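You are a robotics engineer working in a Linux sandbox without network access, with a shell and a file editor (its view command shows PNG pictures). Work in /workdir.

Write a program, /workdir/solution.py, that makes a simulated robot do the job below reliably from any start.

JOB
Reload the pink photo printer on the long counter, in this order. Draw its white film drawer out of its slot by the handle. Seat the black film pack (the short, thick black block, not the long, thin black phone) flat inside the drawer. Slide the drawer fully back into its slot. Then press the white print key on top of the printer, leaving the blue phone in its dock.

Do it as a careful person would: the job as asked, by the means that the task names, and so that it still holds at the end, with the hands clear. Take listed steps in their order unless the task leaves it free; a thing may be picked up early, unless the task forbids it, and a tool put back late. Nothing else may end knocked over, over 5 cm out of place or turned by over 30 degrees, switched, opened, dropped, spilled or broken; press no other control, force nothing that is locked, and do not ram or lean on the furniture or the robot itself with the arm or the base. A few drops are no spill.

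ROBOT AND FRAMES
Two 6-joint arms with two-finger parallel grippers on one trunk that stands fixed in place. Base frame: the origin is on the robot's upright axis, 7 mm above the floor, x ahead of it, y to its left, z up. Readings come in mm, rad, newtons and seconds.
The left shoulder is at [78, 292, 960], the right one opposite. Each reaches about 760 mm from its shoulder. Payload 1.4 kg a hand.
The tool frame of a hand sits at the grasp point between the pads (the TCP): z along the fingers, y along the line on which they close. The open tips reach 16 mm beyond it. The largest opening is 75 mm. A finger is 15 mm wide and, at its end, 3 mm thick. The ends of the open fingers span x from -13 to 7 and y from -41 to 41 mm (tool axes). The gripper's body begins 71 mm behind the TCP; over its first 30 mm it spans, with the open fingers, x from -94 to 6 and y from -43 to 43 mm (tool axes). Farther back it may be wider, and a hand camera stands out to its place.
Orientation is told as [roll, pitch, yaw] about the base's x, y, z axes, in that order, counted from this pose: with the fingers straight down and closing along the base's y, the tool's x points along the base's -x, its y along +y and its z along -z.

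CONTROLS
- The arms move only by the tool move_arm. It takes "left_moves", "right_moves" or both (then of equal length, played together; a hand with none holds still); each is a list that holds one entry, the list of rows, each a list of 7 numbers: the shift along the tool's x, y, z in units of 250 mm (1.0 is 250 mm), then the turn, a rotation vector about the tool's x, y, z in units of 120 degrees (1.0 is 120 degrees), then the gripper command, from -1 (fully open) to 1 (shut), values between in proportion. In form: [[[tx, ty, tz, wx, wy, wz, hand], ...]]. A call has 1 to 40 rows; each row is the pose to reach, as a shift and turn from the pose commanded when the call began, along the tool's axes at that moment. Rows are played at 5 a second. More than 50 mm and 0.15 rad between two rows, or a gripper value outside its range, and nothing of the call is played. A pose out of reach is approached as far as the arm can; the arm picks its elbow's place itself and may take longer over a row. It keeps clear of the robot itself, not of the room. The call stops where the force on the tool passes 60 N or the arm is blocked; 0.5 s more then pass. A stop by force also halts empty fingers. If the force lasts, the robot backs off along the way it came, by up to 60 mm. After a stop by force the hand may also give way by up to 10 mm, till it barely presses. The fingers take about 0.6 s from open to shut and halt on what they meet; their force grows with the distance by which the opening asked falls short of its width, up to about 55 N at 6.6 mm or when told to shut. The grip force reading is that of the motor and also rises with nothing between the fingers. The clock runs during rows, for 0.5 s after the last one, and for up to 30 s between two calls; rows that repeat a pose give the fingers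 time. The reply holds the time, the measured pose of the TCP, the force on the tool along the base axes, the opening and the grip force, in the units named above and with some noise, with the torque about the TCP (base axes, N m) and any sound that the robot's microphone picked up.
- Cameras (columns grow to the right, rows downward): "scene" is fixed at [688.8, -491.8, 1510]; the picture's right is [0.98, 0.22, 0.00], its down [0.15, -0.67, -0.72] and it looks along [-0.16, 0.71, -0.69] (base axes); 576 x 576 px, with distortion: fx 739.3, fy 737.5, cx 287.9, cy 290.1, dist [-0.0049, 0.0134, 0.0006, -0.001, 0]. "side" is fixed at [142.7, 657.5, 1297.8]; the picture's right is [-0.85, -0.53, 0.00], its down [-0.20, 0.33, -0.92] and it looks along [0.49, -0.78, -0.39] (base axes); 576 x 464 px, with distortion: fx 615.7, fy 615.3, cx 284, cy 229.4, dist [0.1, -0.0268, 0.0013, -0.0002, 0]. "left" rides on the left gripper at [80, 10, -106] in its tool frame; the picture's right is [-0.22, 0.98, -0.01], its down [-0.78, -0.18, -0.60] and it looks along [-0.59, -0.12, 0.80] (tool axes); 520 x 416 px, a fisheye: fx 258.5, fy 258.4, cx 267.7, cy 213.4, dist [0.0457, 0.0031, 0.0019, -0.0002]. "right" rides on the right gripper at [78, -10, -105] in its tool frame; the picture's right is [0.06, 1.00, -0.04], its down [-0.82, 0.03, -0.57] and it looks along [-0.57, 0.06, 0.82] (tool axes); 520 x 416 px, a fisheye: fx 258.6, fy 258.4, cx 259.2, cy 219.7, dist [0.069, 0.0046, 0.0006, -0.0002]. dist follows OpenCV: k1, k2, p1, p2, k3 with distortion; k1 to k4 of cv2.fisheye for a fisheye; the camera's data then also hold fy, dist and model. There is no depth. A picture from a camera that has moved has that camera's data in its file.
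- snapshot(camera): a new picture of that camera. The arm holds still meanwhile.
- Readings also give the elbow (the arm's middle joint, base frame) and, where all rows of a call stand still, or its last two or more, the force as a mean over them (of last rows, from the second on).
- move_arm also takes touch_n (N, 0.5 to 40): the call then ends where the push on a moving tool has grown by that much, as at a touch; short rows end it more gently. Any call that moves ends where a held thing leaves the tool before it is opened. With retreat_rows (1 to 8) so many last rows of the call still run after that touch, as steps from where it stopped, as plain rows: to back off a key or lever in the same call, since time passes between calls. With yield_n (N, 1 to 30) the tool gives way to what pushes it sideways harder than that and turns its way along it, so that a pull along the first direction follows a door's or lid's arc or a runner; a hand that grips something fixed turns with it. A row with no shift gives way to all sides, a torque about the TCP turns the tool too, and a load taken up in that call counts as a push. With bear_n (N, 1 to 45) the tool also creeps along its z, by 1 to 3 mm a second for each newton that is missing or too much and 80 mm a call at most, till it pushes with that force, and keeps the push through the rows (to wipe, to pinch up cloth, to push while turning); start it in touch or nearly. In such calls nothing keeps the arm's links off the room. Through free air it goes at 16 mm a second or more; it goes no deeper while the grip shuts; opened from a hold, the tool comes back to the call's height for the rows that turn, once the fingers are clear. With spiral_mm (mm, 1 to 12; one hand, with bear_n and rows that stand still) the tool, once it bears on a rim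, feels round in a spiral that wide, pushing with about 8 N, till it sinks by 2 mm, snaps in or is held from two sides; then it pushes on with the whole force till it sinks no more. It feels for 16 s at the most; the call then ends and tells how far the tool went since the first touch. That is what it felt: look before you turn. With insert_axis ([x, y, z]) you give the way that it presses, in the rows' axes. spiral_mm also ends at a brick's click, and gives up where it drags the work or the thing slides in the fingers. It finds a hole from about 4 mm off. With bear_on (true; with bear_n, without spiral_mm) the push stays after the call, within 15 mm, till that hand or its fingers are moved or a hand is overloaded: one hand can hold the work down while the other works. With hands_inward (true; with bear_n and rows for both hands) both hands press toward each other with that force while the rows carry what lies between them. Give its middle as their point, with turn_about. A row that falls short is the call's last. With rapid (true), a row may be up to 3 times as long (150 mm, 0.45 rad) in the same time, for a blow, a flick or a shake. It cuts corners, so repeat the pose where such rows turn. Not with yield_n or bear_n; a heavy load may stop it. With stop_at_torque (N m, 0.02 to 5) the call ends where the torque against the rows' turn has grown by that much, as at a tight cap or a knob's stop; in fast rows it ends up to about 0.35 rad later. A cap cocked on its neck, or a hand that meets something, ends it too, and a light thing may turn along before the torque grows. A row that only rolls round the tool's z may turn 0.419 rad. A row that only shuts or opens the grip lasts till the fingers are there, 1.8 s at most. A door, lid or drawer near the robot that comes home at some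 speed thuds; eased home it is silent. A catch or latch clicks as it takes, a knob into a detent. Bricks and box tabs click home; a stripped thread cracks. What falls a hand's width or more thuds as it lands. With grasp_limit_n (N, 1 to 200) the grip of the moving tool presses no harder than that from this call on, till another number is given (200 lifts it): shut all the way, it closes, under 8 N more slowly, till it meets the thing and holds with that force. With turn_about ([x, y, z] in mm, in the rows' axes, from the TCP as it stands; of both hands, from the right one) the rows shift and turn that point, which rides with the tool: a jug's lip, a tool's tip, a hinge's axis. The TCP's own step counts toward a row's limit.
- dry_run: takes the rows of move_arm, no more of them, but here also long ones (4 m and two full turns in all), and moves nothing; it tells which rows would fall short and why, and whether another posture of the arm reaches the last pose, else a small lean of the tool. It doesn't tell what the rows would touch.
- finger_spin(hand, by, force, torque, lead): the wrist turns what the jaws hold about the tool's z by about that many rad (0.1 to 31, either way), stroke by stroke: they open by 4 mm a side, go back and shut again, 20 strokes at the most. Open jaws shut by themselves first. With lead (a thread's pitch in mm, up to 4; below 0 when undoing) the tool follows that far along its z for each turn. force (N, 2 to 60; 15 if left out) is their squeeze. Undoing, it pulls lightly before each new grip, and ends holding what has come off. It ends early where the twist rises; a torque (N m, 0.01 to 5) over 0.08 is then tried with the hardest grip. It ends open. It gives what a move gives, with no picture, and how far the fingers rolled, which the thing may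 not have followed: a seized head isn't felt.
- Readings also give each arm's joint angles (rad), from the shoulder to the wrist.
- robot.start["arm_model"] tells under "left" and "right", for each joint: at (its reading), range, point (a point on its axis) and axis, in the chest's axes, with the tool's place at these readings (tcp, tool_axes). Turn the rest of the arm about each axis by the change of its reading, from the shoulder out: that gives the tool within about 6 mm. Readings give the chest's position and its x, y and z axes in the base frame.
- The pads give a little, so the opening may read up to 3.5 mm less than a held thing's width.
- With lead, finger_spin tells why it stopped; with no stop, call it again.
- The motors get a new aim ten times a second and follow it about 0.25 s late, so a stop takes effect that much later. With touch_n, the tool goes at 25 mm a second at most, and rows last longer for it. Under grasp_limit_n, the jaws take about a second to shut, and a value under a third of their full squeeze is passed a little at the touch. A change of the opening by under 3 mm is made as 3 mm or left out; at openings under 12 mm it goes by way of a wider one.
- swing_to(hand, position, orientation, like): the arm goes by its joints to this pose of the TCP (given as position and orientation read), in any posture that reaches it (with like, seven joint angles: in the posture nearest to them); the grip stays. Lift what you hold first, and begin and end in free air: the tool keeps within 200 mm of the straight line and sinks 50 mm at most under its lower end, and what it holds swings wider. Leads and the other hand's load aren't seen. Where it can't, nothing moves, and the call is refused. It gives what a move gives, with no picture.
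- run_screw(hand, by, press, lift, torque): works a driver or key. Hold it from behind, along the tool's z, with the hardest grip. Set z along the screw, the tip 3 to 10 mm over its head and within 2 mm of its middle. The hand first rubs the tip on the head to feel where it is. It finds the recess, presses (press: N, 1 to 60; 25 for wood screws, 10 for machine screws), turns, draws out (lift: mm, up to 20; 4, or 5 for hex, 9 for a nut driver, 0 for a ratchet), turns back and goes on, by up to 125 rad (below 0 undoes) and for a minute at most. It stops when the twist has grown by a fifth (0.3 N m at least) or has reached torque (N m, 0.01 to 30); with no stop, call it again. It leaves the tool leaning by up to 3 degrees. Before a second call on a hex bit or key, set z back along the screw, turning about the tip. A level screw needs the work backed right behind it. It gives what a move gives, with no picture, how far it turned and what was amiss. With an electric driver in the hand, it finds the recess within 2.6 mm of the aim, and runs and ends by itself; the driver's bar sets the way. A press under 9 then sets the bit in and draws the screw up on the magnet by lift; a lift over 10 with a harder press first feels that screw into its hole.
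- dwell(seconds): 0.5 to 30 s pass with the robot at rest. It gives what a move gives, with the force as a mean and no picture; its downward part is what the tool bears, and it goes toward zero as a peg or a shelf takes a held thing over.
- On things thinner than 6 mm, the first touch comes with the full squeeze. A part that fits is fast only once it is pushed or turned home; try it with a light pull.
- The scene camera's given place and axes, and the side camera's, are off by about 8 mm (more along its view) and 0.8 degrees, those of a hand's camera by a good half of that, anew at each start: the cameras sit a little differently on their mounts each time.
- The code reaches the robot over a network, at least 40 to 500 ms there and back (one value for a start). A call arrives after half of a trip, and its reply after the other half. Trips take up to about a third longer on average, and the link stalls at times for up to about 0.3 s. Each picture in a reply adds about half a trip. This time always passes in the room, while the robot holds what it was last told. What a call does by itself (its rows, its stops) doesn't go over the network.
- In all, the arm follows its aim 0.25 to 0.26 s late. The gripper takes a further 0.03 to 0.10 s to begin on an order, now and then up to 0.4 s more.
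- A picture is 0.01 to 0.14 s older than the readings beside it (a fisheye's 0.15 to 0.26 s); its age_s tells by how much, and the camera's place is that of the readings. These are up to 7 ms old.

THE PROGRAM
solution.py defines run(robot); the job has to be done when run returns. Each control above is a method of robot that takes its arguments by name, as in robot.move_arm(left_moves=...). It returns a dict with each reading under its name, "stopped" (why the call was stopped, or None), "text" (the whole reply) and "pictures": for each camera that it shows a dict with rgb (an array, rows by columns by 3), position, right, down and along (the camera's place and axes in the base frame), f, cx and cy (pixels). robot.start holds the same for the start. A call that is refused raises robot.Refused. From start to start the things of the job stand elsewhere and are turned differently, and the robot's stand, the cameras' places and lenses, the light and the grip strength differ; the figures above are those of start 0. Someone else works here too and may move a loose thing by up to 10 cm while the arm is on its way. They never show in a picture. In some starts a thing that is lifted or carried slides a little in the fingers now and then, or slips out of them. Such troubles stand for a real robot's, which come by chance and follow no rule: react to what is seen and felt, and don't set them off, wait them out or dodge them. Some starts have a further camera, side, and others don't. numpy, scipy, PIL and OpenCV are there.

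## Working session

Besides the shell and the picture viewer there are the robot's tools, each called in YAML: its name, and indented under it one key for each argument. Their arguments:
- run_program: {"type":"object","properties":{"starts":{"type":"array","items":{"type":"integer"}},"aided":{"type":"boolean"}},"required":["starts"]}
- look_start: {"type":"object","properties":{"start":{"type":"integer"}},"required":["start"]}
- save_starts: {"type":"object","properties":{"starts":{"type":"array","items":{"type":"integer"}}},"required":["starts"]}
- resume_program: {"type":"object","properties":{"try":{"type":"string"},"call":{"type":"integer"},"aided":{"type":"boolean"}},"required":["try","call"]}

Start 0 reads:
time_s: 0.0
left_position: [281.7, 176.7, 1020.3]
left_orientation: [-0.007, 0.002, -0.005]
left_ft_force: [0.5, 0.6, 0.0]
left_ft_torque: [0.0, 0.02, 0.0]
left_gripper_width: 74.9
left_finger_force: 0.1
left_joint angles: [0.431, 0.087, 0.0, 1.574, 1.478, 1.562, 0.426]
left_elbow: [99.1, 281.9, 1222.9]
right_position: [260.9, -82.4, 1020.3]
right_orientation: [-0.004, -0.005, 0.002]
right_ft_force: [-0.1, 0.0, 0.6]
right_ft_torque: [0.01, -0.01, 0.05]
right_gripper_width: 74.9
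right_finger_force: 0.2
right_joint angles: [0.73, 0.225, 0.0, 1.414, 1.501, 1.578, 0.728]
right_elbow: [118.9, -248.0, 1216.8]
chest position: [-0.0, 0.1, 960.0]
chest axes: [[1.0, -0.0004, 0.0], [0.0004, 1.0, 0.0], [0.0, 0.0, 1.0]]
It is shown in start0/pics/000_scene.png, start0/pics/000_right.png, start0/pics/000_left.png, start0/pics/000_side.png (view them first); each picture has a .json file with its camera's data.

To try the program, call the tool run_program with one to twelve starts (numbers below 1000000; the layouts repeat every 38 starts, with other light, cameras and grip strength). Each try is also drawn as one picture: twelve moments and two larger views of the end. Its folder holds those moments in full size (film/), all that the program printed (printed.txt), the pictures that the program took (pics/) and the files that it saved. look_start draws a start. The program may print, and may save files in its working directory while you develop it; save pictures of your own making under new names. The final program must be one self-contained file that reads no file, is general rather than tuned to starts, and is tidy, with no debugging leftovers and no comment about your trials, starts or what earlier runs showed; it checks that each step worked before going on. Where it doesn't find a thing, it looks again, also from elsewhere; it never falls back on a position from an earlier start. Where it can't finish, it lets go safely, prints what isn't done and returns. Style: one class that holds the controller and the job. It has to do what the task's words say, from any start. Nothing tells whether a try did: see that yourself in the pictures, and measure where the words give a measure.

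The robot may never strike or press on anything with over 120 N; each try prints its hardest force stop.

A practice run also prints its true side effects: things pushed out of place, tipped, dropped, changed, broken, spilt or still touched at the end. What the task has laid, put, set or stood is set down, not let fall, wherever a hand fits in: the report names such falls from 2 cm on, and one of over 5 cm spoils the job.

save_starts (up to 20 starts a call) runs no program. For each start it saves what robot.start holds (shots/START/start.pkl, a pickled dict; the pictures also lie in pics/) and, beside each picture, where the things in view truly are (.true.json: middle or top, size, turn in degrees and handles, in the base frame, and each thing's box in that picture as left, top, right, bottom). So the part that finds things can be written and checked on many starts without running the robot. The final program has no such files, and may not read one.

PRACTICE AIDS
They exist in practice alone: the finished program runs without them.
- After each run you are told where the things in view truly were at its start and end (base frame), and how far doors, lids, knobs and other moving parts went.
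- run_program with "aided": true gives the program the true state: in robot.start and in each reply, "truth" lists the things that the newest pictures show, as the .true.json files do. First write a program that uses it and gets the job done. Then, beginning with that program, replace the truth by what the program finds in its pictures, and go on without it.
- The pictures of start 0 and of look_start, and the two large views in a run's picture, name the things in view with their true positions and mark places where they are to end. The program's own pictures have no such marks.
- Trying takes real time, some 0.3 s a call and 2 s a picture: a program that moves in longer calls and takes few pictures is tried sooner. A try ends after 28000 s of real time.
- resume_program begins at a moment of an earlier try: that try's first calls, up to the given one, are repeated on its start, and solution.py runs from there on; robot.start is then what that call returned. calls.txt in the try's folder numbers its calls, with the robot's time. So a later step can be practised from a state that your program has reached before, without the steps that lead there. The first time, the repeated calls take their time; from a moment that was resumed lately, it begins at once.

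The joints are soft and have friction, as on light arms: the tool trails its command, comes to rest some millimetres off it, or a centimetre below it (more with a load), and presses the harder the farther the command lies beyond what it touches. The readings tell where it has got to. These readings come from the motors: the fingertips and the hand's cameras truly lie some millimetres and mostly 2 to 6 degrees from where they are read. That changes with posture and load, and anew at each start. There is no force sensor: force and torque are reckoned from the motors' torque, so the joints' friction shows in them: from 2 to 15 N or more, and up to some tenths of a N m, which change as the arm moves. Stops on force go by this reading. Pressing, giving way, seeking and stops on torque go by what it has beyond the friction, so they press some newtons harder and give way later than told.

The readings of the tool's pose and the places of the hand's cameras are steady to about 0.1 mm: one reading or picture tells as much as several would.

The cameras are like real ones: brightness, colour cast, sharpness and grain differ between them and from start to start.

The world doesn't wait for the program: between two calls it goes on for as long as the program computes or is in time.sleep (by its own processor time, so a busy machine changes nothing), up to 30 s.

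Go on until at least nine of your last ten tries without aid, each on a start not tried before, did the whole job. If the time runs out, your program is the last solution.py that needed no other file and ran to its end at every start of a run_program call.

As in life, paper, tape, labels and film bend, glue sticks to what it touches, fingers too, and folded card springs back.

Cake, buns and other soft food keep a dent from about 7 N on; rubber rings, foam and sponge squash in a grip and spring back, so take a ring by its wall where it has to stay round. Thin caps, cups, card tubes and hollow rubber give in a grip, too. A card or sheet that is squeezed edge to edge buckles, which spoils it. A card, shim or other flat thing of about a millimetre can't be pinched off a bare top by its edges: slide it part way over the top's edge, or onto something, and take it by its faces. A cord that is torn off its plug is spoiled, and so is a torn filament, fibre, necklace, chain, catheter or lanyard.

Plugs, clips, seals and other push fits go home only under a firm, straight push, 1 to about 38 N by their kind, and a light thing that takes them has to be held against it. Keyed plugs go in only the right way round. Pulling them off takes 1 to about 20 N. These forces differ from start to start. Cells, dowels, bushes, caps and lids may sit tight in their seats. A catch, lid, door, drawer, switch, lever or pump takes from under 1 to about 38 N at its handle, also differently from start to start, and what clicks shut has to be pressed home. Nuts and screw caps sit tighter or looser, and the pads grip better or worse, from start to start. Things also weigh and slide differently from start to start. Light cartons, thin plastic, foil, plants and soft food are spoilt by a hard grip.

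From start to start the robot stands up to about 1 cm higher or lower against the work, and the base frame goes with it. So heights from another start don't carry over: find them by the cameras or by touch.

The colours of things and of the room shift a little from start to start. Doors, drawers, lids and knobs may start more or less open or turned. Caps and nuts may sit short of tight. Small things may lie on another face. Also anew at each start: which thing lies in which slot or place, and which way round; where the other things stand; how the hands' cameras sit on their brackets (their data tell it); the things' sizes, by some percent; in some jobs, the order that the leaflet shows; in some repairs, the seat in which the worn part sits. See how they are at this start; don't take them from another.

```bash
cd /workdir; ls -laR . | head -50; for f in start0/pics/*.json; do echo $f; cat $f; echo; done; nproc; free -g; python3 -c "import cv2, scipy, numpy; print(cv2.__version__, scipy.__version__, numpy.__version__)"; pip list 2>/dev/null
```

```text
.:
total 16
drwxr-xr-x  4 agent agent 4096 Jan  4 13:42 .
drwxr-xr-x 22 root  root  4096 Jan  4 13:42 ..
drwxr-xr-x  2 agent agent 4096 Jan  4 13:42 pics
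drwxr-xr-x  3 agent agent 4096 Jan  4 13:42 start0

./pics:
total 8
drwxr-xr-x 2 agent agent 4096 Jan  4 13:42 .
drwxr-xr-x 4 agent agent 4096 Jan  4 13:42 ..

./start0:
total 12
drwxr-xr-x 3 agent agent 4096 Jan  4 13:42 .
drwxr-xr-x 4 agent agent 4096 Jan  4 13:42 ..
drwxr-xr-x 2 agent agent 4096 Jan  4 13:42 pics

./start0/pics:
total 1360
drwxr-xr-x 2 agent agent   4096 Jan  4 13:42 .
drwxr-xr-x 3 agent agent   4096 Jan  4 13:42 ..
-rw-r--r-- 1 agent agent    270 Jan  1  1970 000_left.json
-rw-r--r-- 1 agent agent 294041 Jan  1  1970 000_left.png
-rw-r--r-- 1 agent agent    270 Jan  1  1970 000_right.json
-rw-r--r-- 1 agent agent 314944 Jan  1  1970 000_right.png
-rw-r--r-- 1 agent agent    272 Jan  1  1970 000_scene.json
-rw-r--r-- 1 agent agent 422858 Jan  1  1970 000_scene.png
-rw-r--r-- 1 agent agent    271 Jan  1  1970 000_side.json
-rw-r--r-- 1 agent agent 330872 Jan  1  1970 000_side.png
start0/pics/000_left.json
{"position": [201.1, 188.7, 1126.2], "right": [0.2214, 0.9752, 0.0003], "down": [0.7787, -0.177, 0.602], "along": [0.5871, -0.133, -0.7986], "f": 258.5, "cx": 267.7, "cy": 213.4, "fy": 258.4, "dist": [0.0457, 0.0031, 0.0019, -0.0002], "model": "fisheye", "age_s": 0.188}
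start0/pics/000_right.json
{"position": [181.5, -91.8, 1125.2], "right": [-0.0571, 0.9978, 0.0328], "down": [0.8183, 0.0279, 0.5741], "along": [0.572, 0.0596, -0.8181], "f": 258.6, "cx": 259.2, "cy": 219.7, "fy": 258.4, "dist": [0.069, 0.0046, 0.0006, -0.0002], "model": "fisheye", "age_s": 0.182}
start0/pics/000_scene.json
{"position": [688.8, -491.8, 1510.0], "right": [0.976, 0.2179, 0.0], "down": [0.1502, -0.673, -0.7242], "along": [-0.1578, 0.7068, -0.6895], "f": 739.3, "cx": 287.9, "cy": 290.1, "fy": 737.5, "dist": [-0.0049, 0.0134, 0.0006, -0.001, 0], "model": "radial", "age_s": 0.021}
start0/pics/000_side.json
{"position": [142.7, 657.5, 1297.8], "right": [-0.8486, -0.529, 0.0], "down": [-0.204, 0.3273, -0.9226], "along": [0.4881, -0.7829, -0.3857], "f": 615.7, "cx": 284.0, "cy": 229.4, "fy": 615.3, "dist": [0.1, -0.0268, 0.0013, -0.0002, 0], "model": "radial", "age_s": 0.049}
2
               total        used        free      shared  buff/cache   available
Mem:               3           0           3           0           0           3
Swap:              0           0           0
4.12.0 1.16.1 2.3.5
```

View /workdir/start0/pics/000_scene.png

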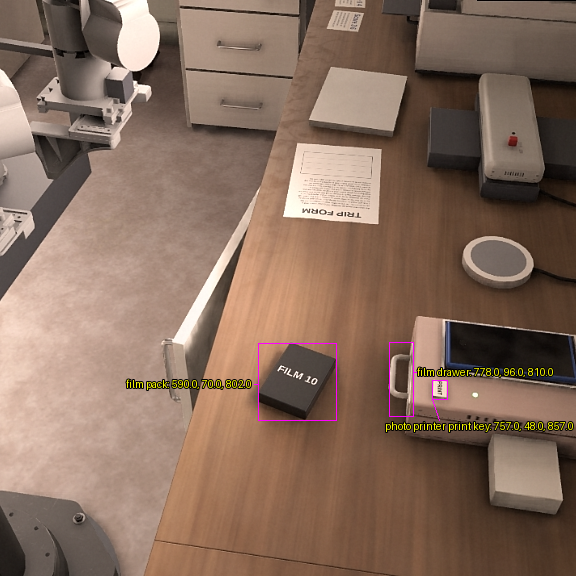

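View /workdir/start0/pics/000_right.png

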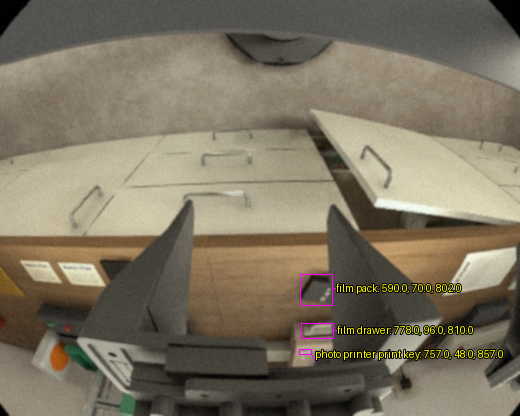

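View /workdir/start0/pics/000_left.png

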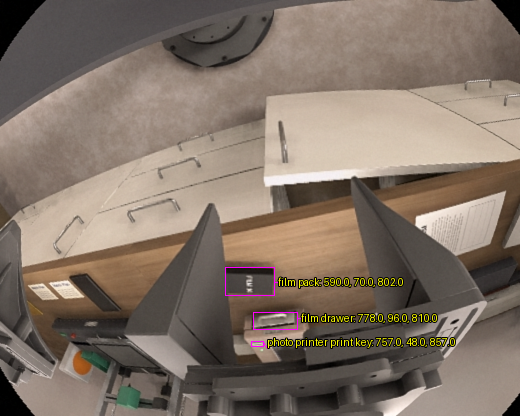

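View /workdir/start0/pics/000_side.png

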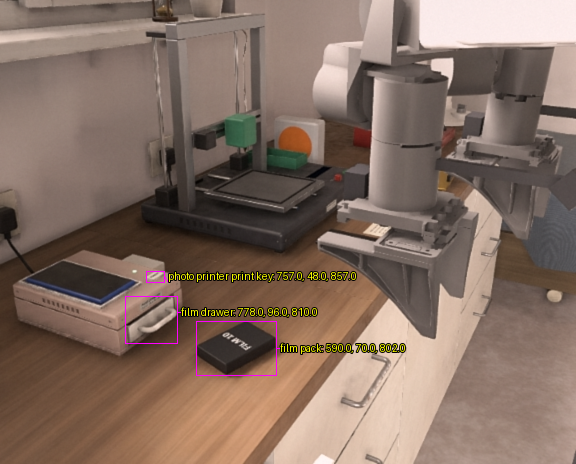

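save_starts:
  starts: [0,1,2,3,4,5,6,7,8,9,10,11,12,13,14,15,16,17,18,19]

```text
shots/0: start.pkl, pics/000_scene.true.json, pics/000_right.true.json, pics/000_left.true.json, pics/000_side.true.json
shots/1: start.pkl, pics/000_scene.true.json, pics/000_right.true.json, pics/000_left.true.json, pics/000_side.true.json
shots/2: start.pkl, pics/000_scene.true.json, pics/000_right.true.json, pics/000_left.true.json, pics/000_side.true.json
shots/3: start.pkl, pics/000_scene.true.json, pics/000_right.true.json, pics/000_left.true.json, pics/000_side.true.json
shots/4: start.pkl, pics/000_scene.true.json, pics/000_right.true.json, pics/000_left.true.json, pics/000_side.true.json
shots/5: start.pkl, pics/000_scene.true.json, pics/000_right.true.json, pics/000_left.true.json, pics/000_side.true.json
shots/6: start.pkl, pics/000_scene.true.json, pics/000_right.true.json, pics/000_left.true.json, pics/000_side.true.json
shots/7: start.pkl, pics/000_scene.true.json, pics/000_right.true.json, pics/000_left.true.json, pics/000_side.true.json
shots/8: start.pkl, pics/000_scene.true.json, pics/000_right.true.json, pics/000_left.true.json, pics/000_side.true.json
shots/9: start.pkl, pics/000_scene.true.json, pics/000_right.true.json, pics/000_left.true.json, pics/000_side.true.json
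shots/10: start.pkl, pics/000_scene.true.json, pics/000_right.true.json, pics/000_left.true.json, pics/000_side.true.json
shots/11: start.pkl, pics/000_scene.true.json, pics/000_right.true.json, pics/000_left.true.json, pics/000_side.true.json
shots/12: start.pkl, pics/000_scene.true.json, pics/000_right.true.json, pics/000_left.true.json, pics/000_side.true.json
shots/13: start.pkl, pics/000_scene.true.json, pics/000_right.true.json, pics/000_left.true.json, pics/000_side.true.json
shots/14: start.pkl, pics/000_scene.true.json, pics/000_right.true.json, pics/000_left.true.json, pics/000_side.true.json
shots/15: start.pkl, pics/000_scene.true.json, pics/000_right.true.json, pics/000_left.true.json, pics/000_side.true.json
shots/16: start.pkl, pics/000_scene.true.json, pics/000_right.true.json, pics/000_left.true.json, pics/000_side.true.json
shots/17: start.pkl, pics/000_scene.true.json, pics/000_right.true.json, pics/000_left.true.json, pics/000_side.true.json
shots/18: start.pkl, pics/000_scene.true.json, pics/000_right.true.json, pics/000_left.true.json, pics/000_side.true.json
shots/19: start.pkl, pics/000_scene.true.json, pics/000_right.true.json, pics/000_left.true.json, pics/000_side.true.json
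```

```bash
cd /workdir; mkdir -p dev view; cat > dev/mont.py <<'E'
import sys, numpy as np, cv2
def mont(files, out, cols=4, w=480, labels=None):
    ims=[]
    for i,f in enumerate(files):
        im=cv2.imread(f) if isinstance(f,str) else f
        if im is None: im=np.zeros((100,100,3),np.uint8)
        h=int(im.shape[0]*w/im.shape[1]); im=cv2.resize(im,(w,h),interpolation=cv2.INTER_AREA if w<im.shape[1] else cv2.INTER_CUBIC)
        t=labels[i] if labels else (f[-32:] if isinstance(f,str) else str(i))
        cv2.putText(im,t,(3,14),0,0.45,(0,0,0),3);cv2.putText(im,t,(3,14),0,0.45,(0,255,255),1)
        ims.append(im)
    H=max(i.shape[0] for i in ims)
    ims=[np.pad(i,((0,H-i.shape[0]),(0,0),(0,0))) for i in ims]
    while len(ims)%cols: ims.append(np.zeros_like(ims[0]))
    cv2.imwrite(out,np.vstack([np.hstack(ims[i:i+cols]) for i in range(0,len(ims),cols)]))
if __name__=='__main__':
    mont(sys.argv[4:],sys.argv[1],int(sys.argv[2]),int(sys.argv[3]))
E
python3 dev/mont.py view/a.png 5 384 $(for i in $(seq 0 19); do echo shots/$i/pics/000_scene.png; done)
python3 - <<'E'
import json,pickle,numpy as np
for i in range(20):
    d=pickle.load(open(f'shots/{i}/start.pkl','rb'))
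    T={}
    for c in d['pictures']:
        for t in json.load(open(f'shots/{i}/pics/000_{c}.true.json'))['things']: T.setdefault(t['name'],t).setdefault('c',[]).append(c[:2])
    print(i,d['left_position'],d['right_position'],'scene',d['pictures']['scene']['position'],d['pictures']['scene']['f'],'side',d['pictures']['side']['position'], d['chest position'])
    for k,t in T.items(): print('   ',k[:11],t['centre'],t.get('handles',''),t.get('axis',''),t.get('now',''),t.get('shut_open',''),t.get('size',''),t.get('yaw',''),t.get('tilt',''),','.join(t['c']))
E
```

```text
0 [281.7, 176.7, 1020.3] [260.9, -82.4, 1020.3] scene [ 688.8 -491.8 1510. ] 739.3 side [ 142.7  657.5 1297.8] [-0.0, 0.1, 960.0]
    film drawer [778.0, 96.0, 810.0] [[703.0, 91.0, 817.0]] [-1.0, -0.06, 0.0] 0.0 [0.0, 110.0]    sc,ri,le,si
    film pack [590.0, 70.0, 802.0]     [64.0, 92.0, 18.0] -13.0 0 sc,ri,le,si
    photo print [757.0, 48.0, 857.0] [[757.0, 48.0, 859.0]] [0.0, 0.0, -1.0] -0.0 [0.0, 3.0]    sc,ri,le,si
1 [282.9, 178.8, 1032.0] [397.5, -299.9, 884.4] scene [ 260.8 -686.5 1886.7] 755.5 side [ 690.8  737.6 1118.8] [-0.1, -0.1, 960.1]
    film drawer [747.0, 101.0, 822.0] [[673.0, 94.0, 829.0]] [-1.0, -0.09, 0.0] 0.0 [0.0, 110.0]    sc,ri,le,si
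    film pack [614.0, 3.0, 814.0]     [64.0, 92.0, 18.0] 22.0 0 sc,ri,le,si
    photo print [728.0, 53.0, 868.0] [[728.0, 53.0, 871.0]] [0.0, 0.0, -1.0] -0.0 [0.0, 3.0]    sc,ri,le,si
    mobile phon [589.0, -335.0, 810.0]     [72.0, 148.0, 9.0] 133.0 0 sc,ri,le,si
    card pouch [579.0, -459.0, 805.0]     [100.0, 69.0, 1.0] 96.0 0 sc,sc,ri,ri,le,le,si,si
    second coun [703.0, -144.0, 614.0] [[452.0, -171.0, 651.0]] [-0.99, -0.1, 0.0] 0.0 [0.0, 448.0]    sc,ri,le,si
    filament pr [753.0, -557.0, 856.0] [[753.0, -557.0, 858.0]] [0.1, -0.99, 0.0] 0.0 [0.0, 12.0]    sc,ri,le,si
    printer bed [830.0, -378.0, 865.0]  [0.99, 0.1, 0.0] 0.0 [-50.0, 65.0]    sc,ri,le,si
2 [253.1, 104.3, 1025.4] [255.8, -98.5, 1025.7] scene [ 317.1  611.4 1417. ] 755.5 side [-262.8  757.7 1207.6] [0.1, 0.0, 959.9]
    film drawer [783.0, 101.0, 815.0] [[708.0, 98.0, 822.0]] [-1.0, -0.04, 0.0] 0.0 [0.0, 110.0]    sc,ri,le,si
    film pack [683.0, -98.0, 807.0]     [64.0, 92.0, 18.0] 96.0 0 sc,ri,le,si
    photo print [761.0, 54.0, 862.0] [[761.0, 54.0, 864.0]] [0.0, 0.0, -1.0] -0.0 [0.0, 3.0]    sc,ri,le,si
3 [250.3, 473.5, 1024.7] [265.1, -68.9, 1026.3] scene [ 582.4 -464.7 1477.2] 713.2 side [ 753.9  937.1 1297.2] [-0.2, -0.2, 960.0]
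    film drawer [754.0, 75.0, 817.0] [[680.0, 73.0, 824.0]] [-1.0, -0.04, 0.0] 0.0 [0.0, 110.0]    sc,ri,le,si
    film pack [550.0, -33.0, 809.0]     [64.0, 92.0, 18.0] 5.0 0 sc,ri,le,si
    photo print [732.0, 29.0, 863.0] [[732.0, 29.0, 866.0]] [0.0, 0.0, -1.0] -0.0 [0.0, 3.0]    sc,ri,le,si
    trip form [546.0, 486.0, 800.0]        sc,ri,le,si
4 [306.3, 300.9, 1031.7] [248.8, -114.0, 1031.8] scene [ 431.3 -610.3 1432.9] 649.3 side [ -617.4 -1558.3  1512.2] [0.1, 0.2, 959.9]
    film drawer [794.0, 38.0, 822.0] [[720.0, 35.0, 829.0]] [-1.0, -0.04, 0.0] 0.0 [0.0, 110.0]    sc,ri,le,si
    film pack [562.0, -168.0, 814.0]     [64.0, 92.0, 18.0] -12.0 0 sc,ri,le,si
    photo print [773.0, -9.0, 868.0] [[773.0, -9.0, 871.0]] [0.0, 0.0, -1.0] -0.0 [0.0, 3.0]    sc,ri,le,si
    trip form [585.0, 448.0, 805.0]        sc,ri,le,si
5 [299.3, 143.6, 1023.7] [300.3, -142.9, 1023.2] scene [ -32.2 -627.9 1695.4] 770.7 side [ 636.9 -721.7 1236.3] [-0.1, -0.1, 959.9]
    film drawer [755.0, -15.0, 813.0] [[681.0, -10.0, 820.0]] [-1.0, 0.07, 0.0] 0.0 [0.0, 110.0]    sc,ri,le,si
    film pack [620.0, -24.0, 805.0]     [64.0, 92.0, 18.0] 139.0 0 sc,ri,le,si
    photo print [729.0, -59.0, 859.0] [[729.0, -59.0, 862.0]] [0.0, 0.0, -1.0] -0.0 [0.0, 3.0]    sc,ri,le,si
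    mobile phon [531.0, -423.0, 800.0]     [72.0, 148.0, 9.0] 94.0 0 sc,ri,le,si
6 [305.3, 299.8, 1030.9] [245.7, -117.3, 1031.5] scene [ 703.4 -469.7 1568.8] 561.8 side [ 853.2  800.  1296.6] [-0.0, -0.0, 960.0]
    film drawer [794.0, -6.0, 821.0] [[720.0, -7.0, 828.0]] [-1.0, -0.02, 0.0] 0.0 [0.0, 110.0]    sc,ri,le,si
    film pack [554.0, -7.0, 813.0]     [64.0, 92.0, 18.0] 158.0 0 sc,ri,le,si
    photo print [771.0, -52.0, 868.0] [[771.0, -52.0, 870.0]] [0.0, 0.0, -1.0] -0.0 [0.0, 3.0]    sc,ri,le,si
    trip form [595.0, 409.0, 805.0]        sc,ri,le,si
7 [261.3, 74.3, 1022.6] [294.7, -154.1, 1022.1] scene [ 605.6 -710.  1499.8] 778.4 side [-147.6  737.2 1290.6] [0.1, 0.1, 960.0]
    film drawer [786.0, -53.0, 812.0] [[713.0, -44.0, 819.0]] [-0.99, 0.12, 0.0] 0.0 [0.0, 110.0]    sc,sc,ri,ri,le,le,si,si
    film pack [561.0, -222.0, 804.0]     [64.0, 92.0, 18.0] 148.0 0 sc,ri,le,si
    photo print [758.0, -96.0, 858.0] [[758.0, -96.0, 861.0]] [0.0, 0.0, -1.0] -0.0 [0.0, 3.0]    sc,ri,le,si
    mobile phon [538.0, -441.0, 799.0]     [72.0, 148.0, 9.0] 111.0 0 sc,ri,le,si
8 [242.1, 126.4, 1032.1] [395.8, -299.6, 884.1] scene [ 720.3  467.4 1574.4] 588.0 side [   3.5  510.3 1109.1] [0.0, -0.1, 960.2]
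    film drawer [784.0, 101.0, 823.0] [[710.0, 96.0, 830.0]] [-1.0, -0.07, 0.0] 0.0 [0.0, 110.0]    sc,ri,le,si
    film pack [543.0, -156.0, 815.0]     [64.0, 92.0, 18.0] 76.0 0 sc,ri,le,si
    photo print [764.0, 54.0, 869.0] [[764.0, 54.0, 872.0]] [0.0, 0.0, -1.0] -0.0 [0.0, 3.0]    sc,ri,le,si
    mobile phon [615.0, -335.0, 810.0]     [72.0, 148.0, 9.0] 96.0 0 sc,ri,le,si
    card pouch [603.0, -455.0, 806.0]     [97.0, 70.0, 1.0] 95.0 0 sc,sc,ri,ri,le,le,si,si
9 [284.0, 176.9, 1026.8] [397.4, -299.7, 884.4] scene [ 435.9  433.4 1618.3] 786.2 side [ 528.9 -796.9 1279. ] [0.0, -0.1, 960.0]
    film drawer [774.0, 106.0, 817.0] [[700.0, 103.0, 824.0]] [-1.0, -0.05, 0.0] 0.0 [0.0, 110.0]    sc,ri,le,si
    film pack [661.0, -94.0, 809.0]     [64.0, 92.0, 18.0] -71.0 0 sc,ri,le,si
    photo print [753.0, 59.0, 864.0] [[753.0, 59.0, 866.0]] [0.0, 0.0, -1.0] -0.0 [0.0, 3.0]    sc,ri,le,si
    mobile phon [595.0, -316.0, 805.0]     [72.0, 148.0, 9.0] 71.0 0 sc,ri,le,si
    card pouch [583.0, -446.0, 801.0]     [96.0, 68.0, 1.0] 94.0 0 sc,sc,ri,ri,le,le,si,si
    filament pr [752.0, -551.0, 851.0] [[752.0, -551.0, 853.0]] [0.06, -1.0, 0.0] 0.0 [0.0, 12.0]    sc,ri,le,si
    printer bed [837.0, -375.0, 860.0]  [1.0, 0.06, 0.0] 0.0 [-50.0, 65.0]    sc,ri,le,si
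10 [293.7, 157.9, 1018.5] [252.4, -104.2, 1017.6] scene [ 402.5 -426.6 1610.2] 794.1 side [  44.8  573.5 1213.7] [-0.1, -0.0, 959.9]
    film drawer [774.0, 21.0, 808.0] [[700.0, 26.0, 815.0]] [-1.0, 0.07, 0.0] 0.0 [0.0, 110.0]    sc,ri,le,si
    film pack [493.0, -7.0, 800.0]     [64.0, 92.0, 18.0] -94.0 0 sc,ri,le,si
    photo print [747.0, -24.0, 854.0] [[747.0, -24.0, 857.0]] [0.0, 0.0, -1.0] -0.0 [0.0, 3.0]    sc,ri,le,si
11 [250.1, 111.7, 1022.9] [255.8, -96.8, 1023.7] scene [ 400.8  455.4 1578.1] 769.9 side [-159.2  826.4 1203.2] [-0.1, -0.1, 960.1]
    film drawer [779.0, 62.0, 813.0] [[705.0, 64.0, 820.0]] [-1.0, 0.02, 0.0] 0.0 [0.0, 110.0]    sc,sc,ri,ri,le,le,si,si
    film pack [607.0, -133.0, 805.0]     [64.0, 92.0, 18.0] -149.0 0 sc,ri,le,si
    photo print [755.0, 17.0, 859.0] [[755.0, 17.0, 862.0]] [0.0, 0.0, -1.0] -0.0 [0.0, 3.0]    sc,ri,le,si
12 [302.2, 145.0, 1023.5] [288.5, -166.5, 1023.5] scene [ 723.2  595.2 1390.1] 794.1 side [ -89.9  837.8 1228.5] [-0.1, 0.0, 960.1]
    film drawer [783.0, -37.0, 813.0] [[709.0, -28.0, 820.0]] [-0.99, 0.12, 0.0] 0.0 [0.0, 110.0]    sc,sc,ri,ri,le,le,si,si
    film pack [550.0, 22.0, 805.0]     [64.0, 92.0, 18.0] 158.0 0 sc,ri,le,si
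    photo print [754.0, -80.0, 860.0] [[754.0, -80.0, 862.0]] [0.0, 0.0, -1.0] -0.0 [0.0, 3.0]    sc,ri,le,si
    mobile phon [537.0, -445.0, 801.0]     [72.0, 148.0, 9.0] 99.0 0 sc,ri,le,si
13 [290.4, 167.2, 1026.6] [251.9, -103.7, 1026.8] scene [ 623.6 -636.5 1412.3] 704.2 side [-242.1 -790.5 1163. ] [-0.1, 0.1, 959.9]
    film drawer [767.0, 88.0, 817.0] [[693.0, 82.0, 823.0]] [-1.0, -0.08, 0.0] 0.0 [0.0, 110.0]    sc,ri,le,si
    film pack [590.0, -108.0, 808.0]     [64.0, 92.0, 18.0] -109.0 0 sc,ri,le,si
    photo print [747.0, 40.0, 863.0] [[747.0, 40.0, 865.0]] [0.0, 0.0, -1.0] -0.0 [0.0, 3.0]    sc,ri,le,si
14 [249.8, 106.3, 1018.0] [257.1, -94.8, 1017.6] scene [ 500.8 -631.8 1470.3] 794.1 side [   4.1 -570.6 1118. ] [0.0, 0.0, 960.1]
    film drawer [797.0, 59.0, 808.0] [[722.0, 61.0, 815.0]] [-1.0, 0.03, 0.0] 0.0 [0.0, 110.0]    sc,ri,le,si
    film pack [552.0, -99.0, 800.0]     [64.0, 92.0, 18.0] -93.0 0 sc,ri,le,si
    photo print [772.0, 14.0, 854.0] [[772.0, 14.0, 857.0]] [0.0, 0.0, -1.0] -0.0 [0.0, 3.0]    sc,ri,le,si
15 [310.0, 245.4, 1022.9] [259.1, -82.5, 1022.6] scene [ 425.6 -414.6 1551.1] 778.4 side [ -276.7 -1149.9  1304.6] [0.0, 0.1, 960.0]
    film drawer [759.0, 156.0, 812.0] [[685.0, 148.0, 819.0]] [-0.99, -0.1, 0.0] 0.0 [0.0, 110.0]    sc,ri,le,si
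    film pack [546.0, 28.0, 804.0]     [64.0, 92.0, 18.0] -129.0 0 sc,ri,le,si
    photo print [740.0, 108.0, 858.0] [[740.0, 108.0, 861.0]] [0.0, 0.0, -1.0] -0.0 [0.0, 3.0]    sc,ri,le,si
    trip form [525.0, 552.0, 795.0]        sc,ri,le,si
16 [294.4, 155.3, 1029.9] [397.6, -302.8, 884.4] scene [ 492.1 -714.5 1467.1] 770.7 side [ -35.5  428.8 1131. ] [-0.2, 0.0, 960.2]
    film drawer [785.0, 66.0, 820.0] [[711.0, 68.0, 827.0]] [-1.0, 0.03, 0.0] 0.0 [0.0, 110.0]    sc,ri,le,si
    film pack [649.0, 22.0, 812.0]     [64.0, 92.0, 18.0] -9.0 0 sc,ri,le,si
    photo print [761.0, 20.0, 866.0] [[761.0, 20.0, 869.0]] [0.0, 0.0, -1.0] -0.0 [0.0, 3.0]    sc,ri,le,si
    mobile phon [575.0, -357.0, 807.0]     [72.0, 148.0, 9.0] 79.0 0 sc,ri,le,si
    card pouch [533.0, -520.0, 803.0]     [100.0, 66.0, 1.0] 107.0 0 sc,sc,ri,ri,le,le,si,si
    ballpoint p [549.0, -313.0, 565.0]     [139.0, 9.0, 9.0] 175.0 0 sc,sc,sc,sc,sc,sc,sc,sc,sc,ri,ri,ri,ri,ri,ri,ri,ri,ri,le,le,le,le,le,le,le,le,le,si,si,si,si,si,si,si,si,si
    second coun [632.0, -172.0, 611.0] [[379.0, -168.0, 649.0]] [-1.0, 0.02, 0.0] 81.2 [0.0, 448.0]    sc,ri,le,si
17 [254.6, 94.9, 1029.1] [258.3, -90.5, 1028.7] scene [ 785.4 -665.3 1368.5] 770.7 side [ 116.9  604.6 1109. ] [0.2, 0.2, 959.9]
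    film drawer [769.0, 41.0, 819.0] [[694.0, 38.0, 825.0]] [-1.0, -0.05, 0.0] 0.0 [0.0, 110.0]    sc,sc,ri,ri,le,le,si,si
    film pack [637.0, -111.0, 810.0]     [64.0, 92.0, 18.0] 25.0 0 sc,ri,le,si
    photo print [747.0, -6.0, 865.0] [[747.0, -6.0, 867.0]] [0.0, 0.0, -1.0] -0.0 [0.0, 3.0]    sc,ri,le,si
18 [270.5, 193.5, 1026.2] [397.5, -300.4, 884.6] scene [ 844.7 -519.9 1580. ] 755.5 side [ 336.1  688.3 1312.9] [0.1, -0.0, 959.8]
    film drawer [774.0, 168.0, 816.0] [[700.0, 160.0, 823.0]] [-0.99, -0.11, 0.0] 0.0 [0.0, 110.0]    sc,ri,le,si
    film pack [604.0, 133.0, 808.0]     [64.0, 92.0, 18.0] -67.0 0 sc,ri,le,si
    photo print [756.0, 120.0, 863.0] [[756.0, 120.0, 865.0]] [0.0, 0.0, -1.0] -0.0 [0.0, 3.0]    sc,ri,le,si
    mobile phon [632.0, -264.0, 804.0]     [72.0, 148.0, 9.0] 157.0 0 sc,ri,le,si
    card pouch [625.0, -406.0, 800.0]     [93.0, 73.0, 1.0] 61.0 0 sc,sc,ri,ri,le,le,si,si
    filament pr [791.0, -489.0, 850.0] [[791.0, -489.0, 852.0]] [0.12, -0.99, 0.0] 0.0 [0.0, 12.0]    sc,ri,le,si
19 [396.9, 296.9, 885.9] [398.4, -302.7, 884.3] scene [  92.4 -710.9 1796.1] 763.1 side [ 798.7  725.2 1202. ] [0.1, 0.0, 960.0]
    film drawer [769.0, 2.0, 825.0] [[695.0, 9.0, 831.0]] [-1.0, 0.09, 0.0] 0.0 [0.0, 110.0]    sc,ri,le,si
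    film pack [540.0, 26.0, 816.0]     [64.0, 92.0, 18.0] -166.0 0 sc,ri,le,si
    photo print [742.0, -42.0, 871.0] [[742.0, -42.0, 873.0]] [0.0, 0.0, -1.0] -0.0 [0.0, 3.0]    sc,ri,le,si
    mobile phon [536.0, -403.0, 812.0]     [72.0, 148.0, 9.0] 90.0 0 sc,ri,le,si
    card pouch [502.0, -518.0, 808.0]     [94.0, 65.0, 1.0] 85.0 0 sc,sc,ri,ri,le,le,si,si
    trip form [617.0, 436.0, 808.0]        sc,ri,le,si
    second coun [682.0, -231.0, 616.0] [[430.0, -211.0, 654.0]] [-1.0, 0.08, 0.0] 0.0 [0.0, 448.0]    sc,ri,le,si
    printer bed [763.0, -484.0, 868.0]  [1.0, -0.08, 0.0] 0.0 [-50.0, 65.0]    sc,ri,le,si
    filament pr [655.0, -646.0, 858.0] [[655.0, -646.0, 860.0]] [-0.08, -1.0, 0.0] 0.0 [0.0, 12.0]    sc,ri,le,si
```

View /workdir/view/a.png

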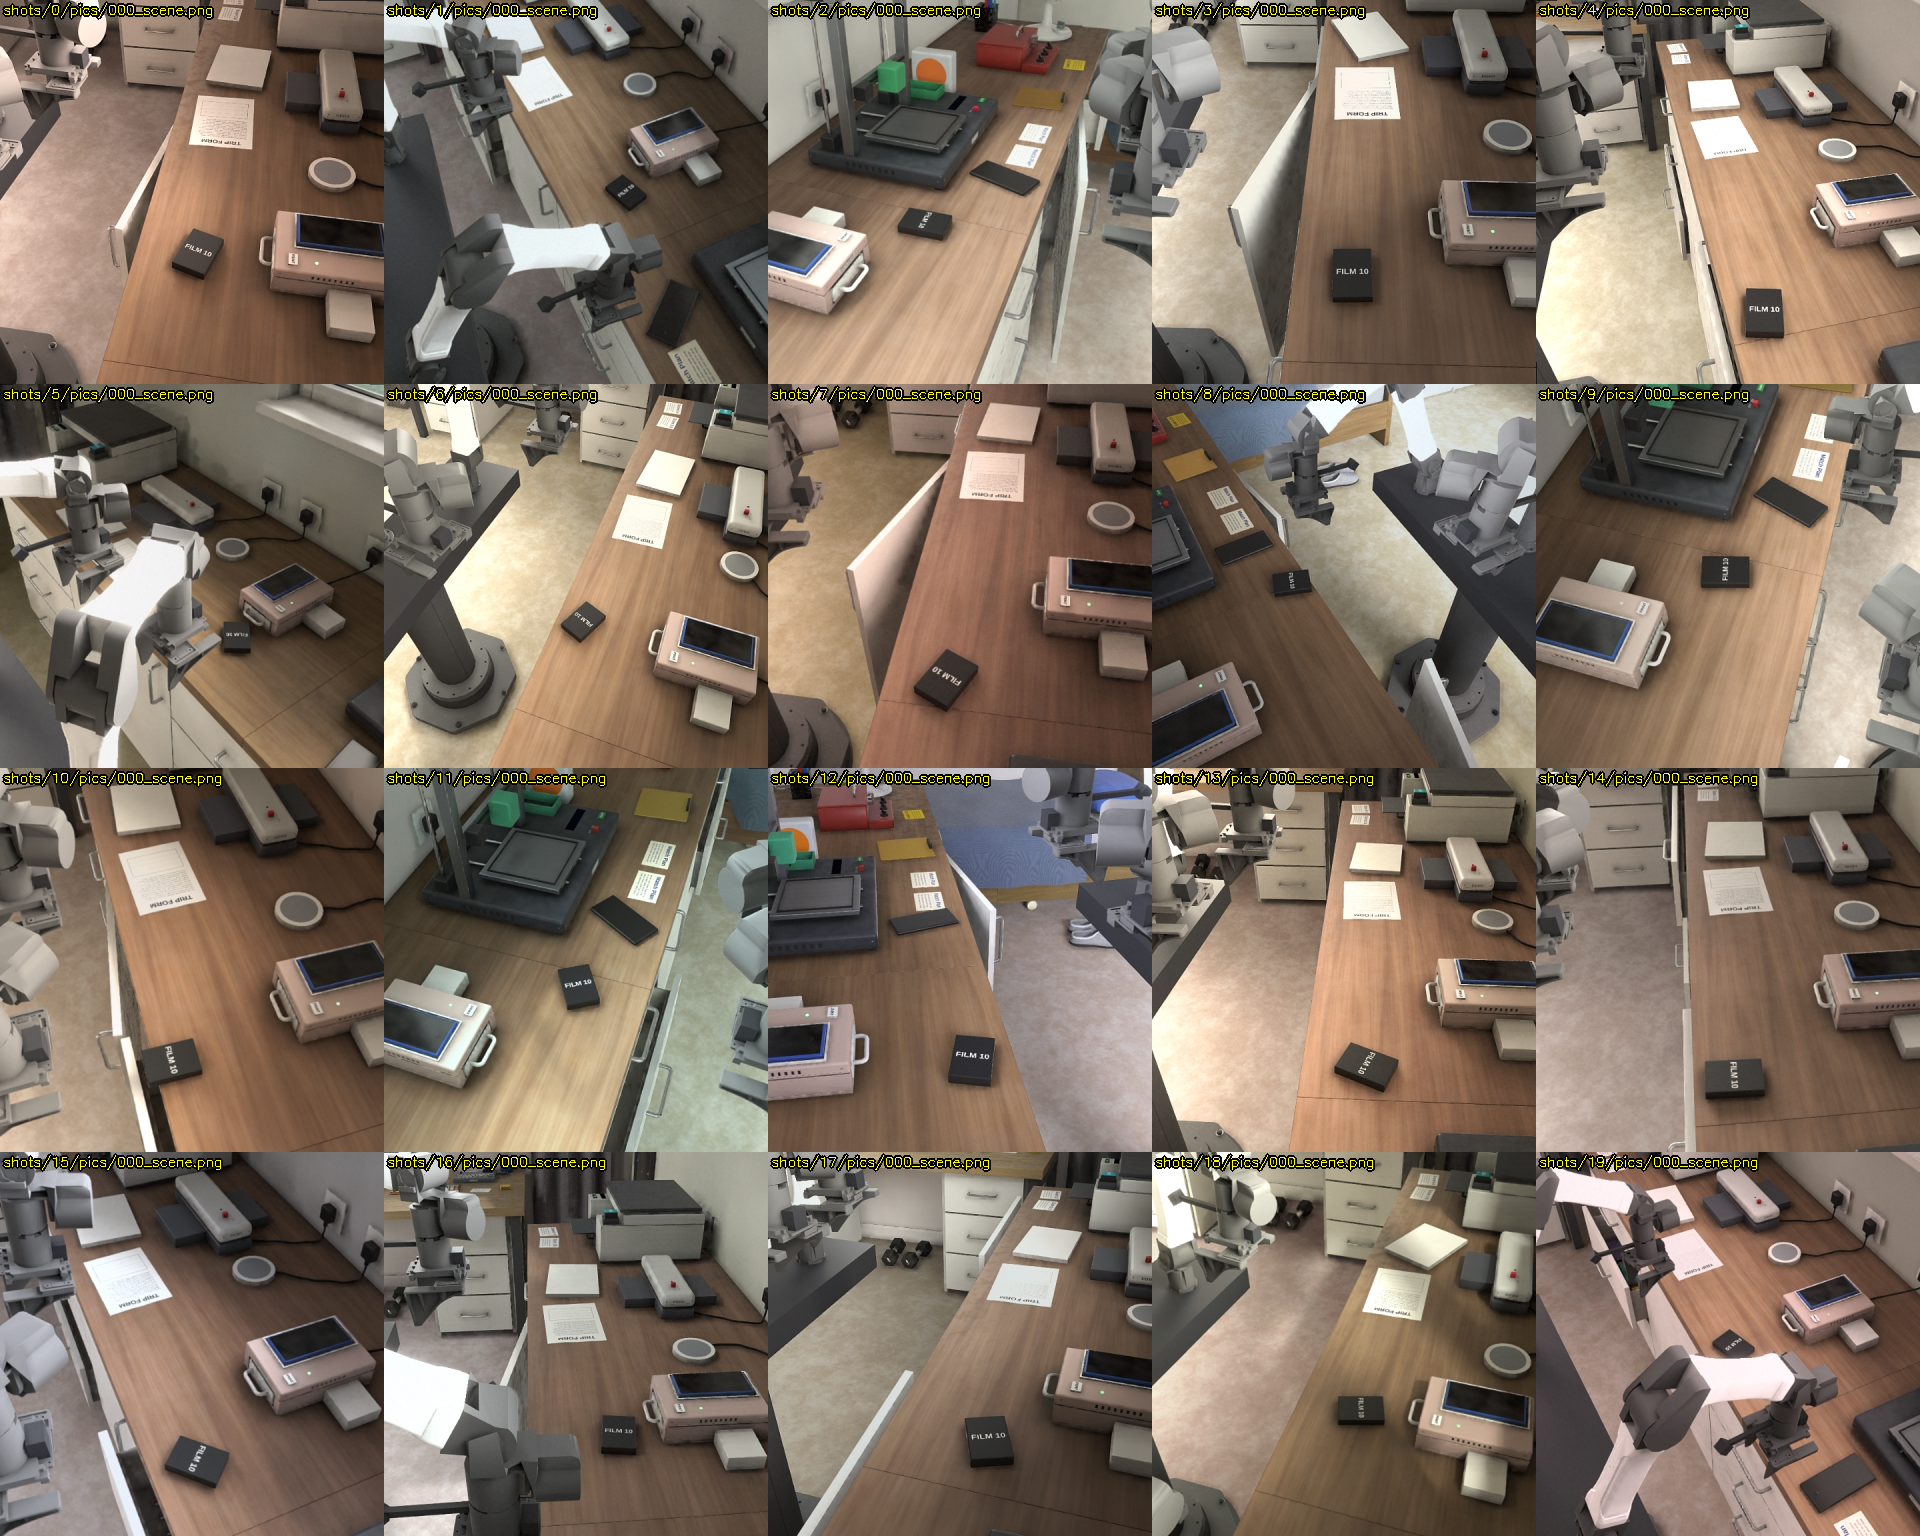

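```bash
cd /workdir; python3 dev/mont.py view/a.png 4 480 $(for i in 1 3 5 8 9 14 16 17 18 19 10 13; do echo shots/$i/pics/000_side.png; done)
```

```text
(no output)
```

View /workdir/view/a.png

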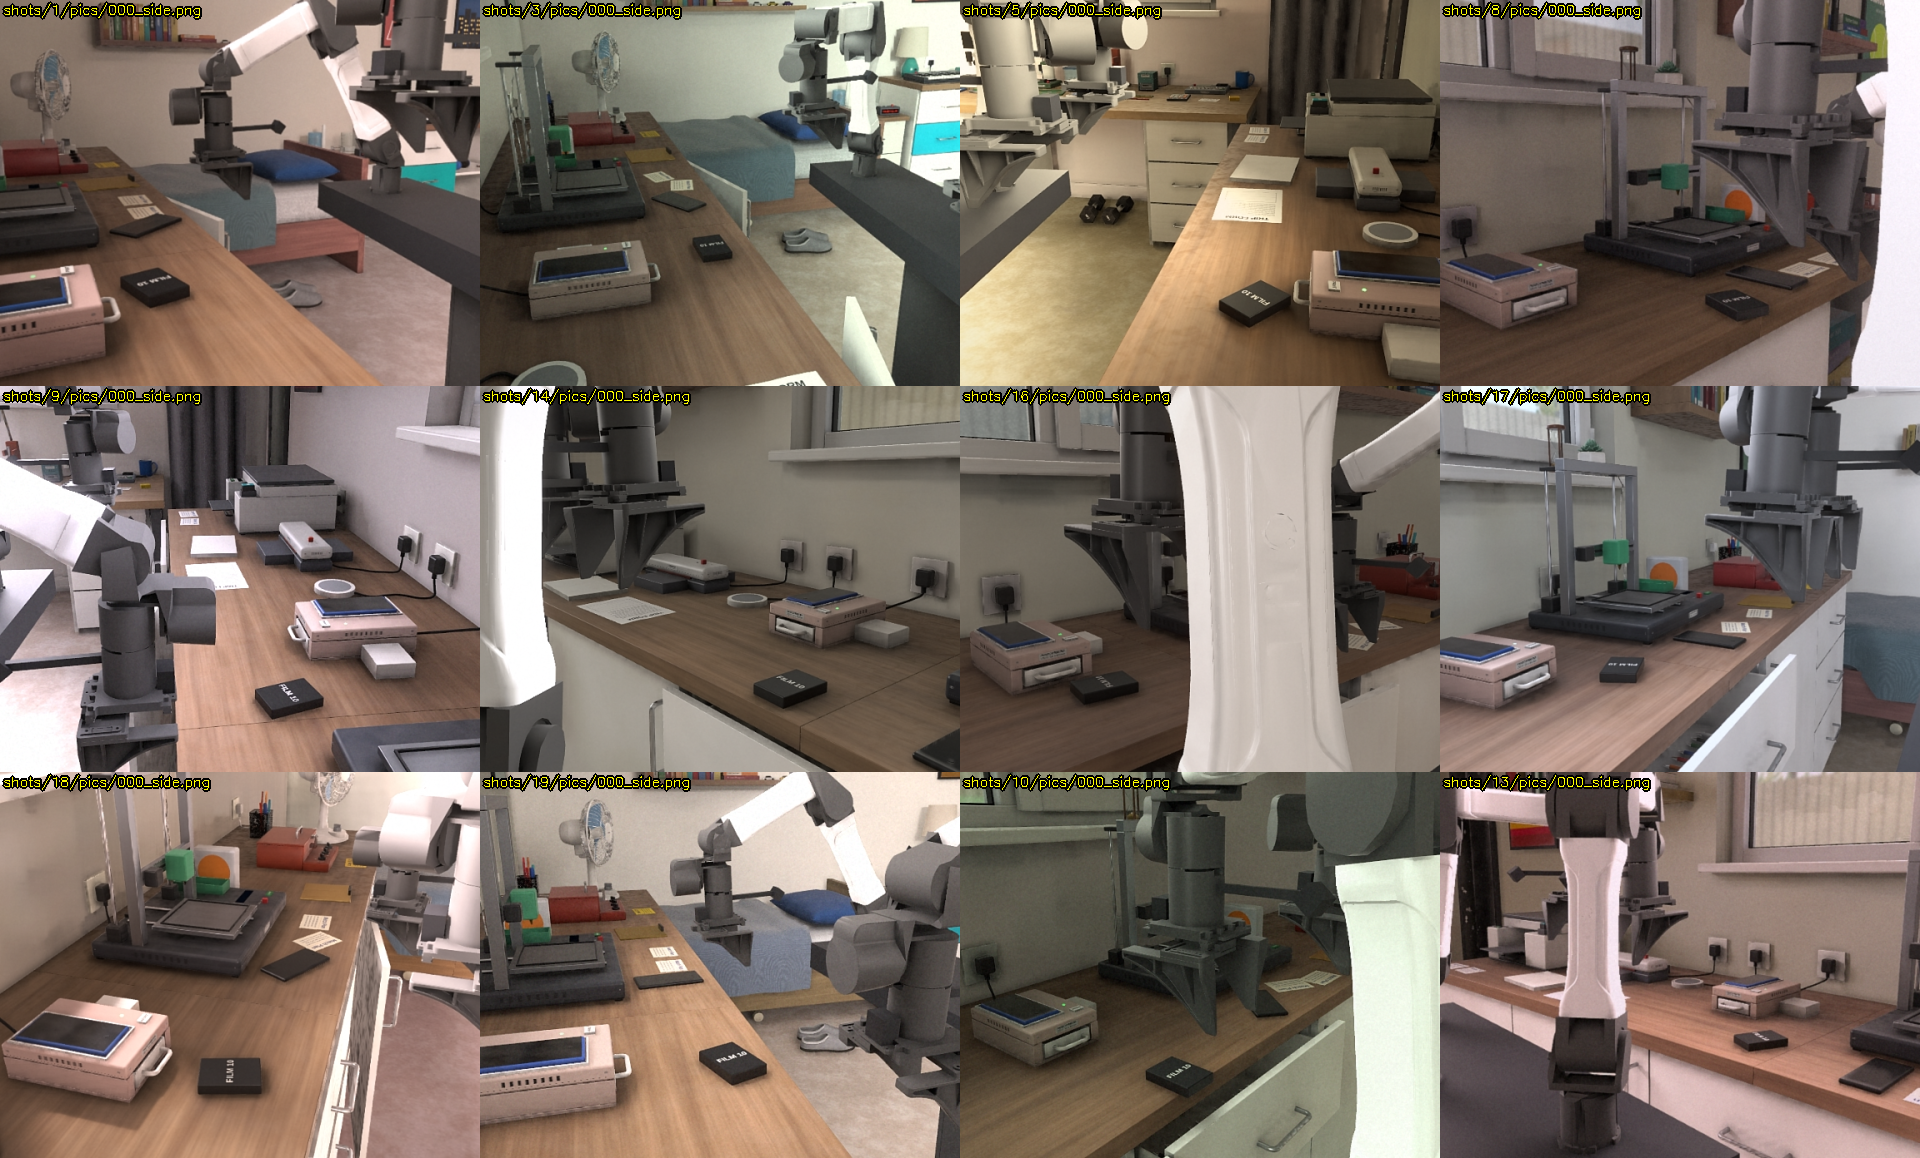

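```bash
cd /workdir; cat > dev/kin.py <<'E'
import numpy as np, pickle
from scipy.spatial.transform import Rotation as Ro
from scipy.optimize import least_squares
DOWN=np.diag([-1.,1,-1])
def rot(v): return Ro.from_rotvec(v).as_matrix()
def rv(R): return Ro.from_matrix(R).as_rotvec()
def tool(yaw,tilt,roll=0):
    return rot([0,0,np.radians(yaw)])@rot([0,-np.radians(tilt),0])@DOWN@rot([0,0,np.radians(roll)])
class Arm:
    def __init__(s,start,side):
        m=start['arm_model'][side]
        s.at=np.array(m['at']);s.rng=np.array(m['range']);s.pt=np.array(m['point']);s.ax=np.array(m['axis'])
        s.tcp=np.array(m['tcp']);s.R=np.array(m['tool_axes']).T
        s.cp=np.array(start['chest position']);s.cR=np.array(start['chest axes']).T
    def fk(s,q):
        p=s.tcp.copy();R=s.R.copy()
        for i in range(6,-1,-1):
            r=rot(s.ax[i]*(q[i]-s.at[i]));p=r@(p-s.pt[i])+s.pt[i];R=r@R
        return s.cR@p+s.cp,s.cR@R
    def ik(s,p,R,q0=None):
        idx=[0,1,3,4,5,6]
        q=s.at.copy() if q0 is None else q0.copy()
        def f(x):
            q[idx]=x;a,B=s.fk(q);return np.r_[a-p,200*rv(R@B.T)]
        r=least_squares(f,np.clip(q[idx],s.rng[idx,0]+1e-3,s.rng[idx,1]-1e-3),bounds=(s.rng[idx,0],s.rng[idx,1]),max_nfev=40)
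        q[idx]=r.x
        return q,np.linalg.norm(r.fun)
if __name__=='__main__':
    np.set_printoptions(precision=2,suppress=True,linewidth=200)
    st=pickle.load(open('shots/0/start.pkl','rb'))
    L=Arm(st,'left');Rr=Arm(st,'right')
    for i in (1,19):
        s2=pickle.load(open(f'shots/{i}/start.pkl','rb'))
        print(L.fk(np.array(s2['left_joint angles']))[0],s2['left_position'],Rr.fk(np.array(s2['right_joint angles']))[0],s2['right_position'], s2['right_joint angles'])
    for name,p in [('handle0',[703,91,817]),('handle6',[720,-7,828]),('pocket0',[668,96,812]),('pocket6',[684,-6,822]),('pocket6-30',[654,-6,822]),('key0',[757,48,875]),('key6',[771,-52,885]),('key14',[772,14,870])]:
        for an,A in (('L',L),('R',Rr)):
            for t in range(0,90,5):
                q,e=A.ik(np.array(p,float),tool(0,t))
                if e<0.5: print(name,an,'tilt',t,q);break
            else: print(name,an,'none')
E
python3 dev/kin.py
```

```text
[ 282.88  178.98 1032.  ] [282.9, 178.8, 1032.0] [ 397.4  -300.03  884.34] [397.5, -299.9, 884.4] [0.003, 0.468, 0.0, 1.628, 1.044, 1.576, -0.003]
[397.56 297.14 885.98] [396.9, 296.9, 885.9] [ 398.36 -302.48  884.17] [398.4, -302.7, 884.3] [-0.003, 0.468, 0.0, 1.628, 1.04, 1.578, -0.005]
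handle0 L tilt 50 [0.37 1.32 0.   0.56 0.42 1.85 0.24]
handle0 R none
handle6 L tilt 70 [0.53 1.5  0.   0.4  0.07 2.07 0.2 ]
handle6 R tilt 70 [ 0.51  1.4   0.    0.6  -0.04  2.05  0.19]
pocket0 L tilt 40 [0.36 1.3  0.   0.53 0.65 1.8  0.28]
pocket0 R tilt 80 [ 0.72  1.57  0.    0.49 -0.25  2.28  0.15]
pocket6 L tilt 60 [0.55 1.34 0.   0.62 0.21 2.04 0.3 ]
pocket6 R tilt 55 [0.52 1.44 0.   0.36 0.46 1.99 0.32]
pocket6-30 L tilt 50 [0.55 1.34 0.   0.5  0.51 1.99 0.38]
pocket6-30 R tilt 50 [0.54 1.27 0.   0.64 0.43 1.97 0.36]
key0 L tilt 75 [ 0.43  1.41  0.    0.49 -0.04  1.99  0.12]
key0 R none
key6 L none
key6 R tilt 80 [ 0.42  1.49  0.    0.35 -0.09  1.98  0.08]
key14 L none
key14 R none
```

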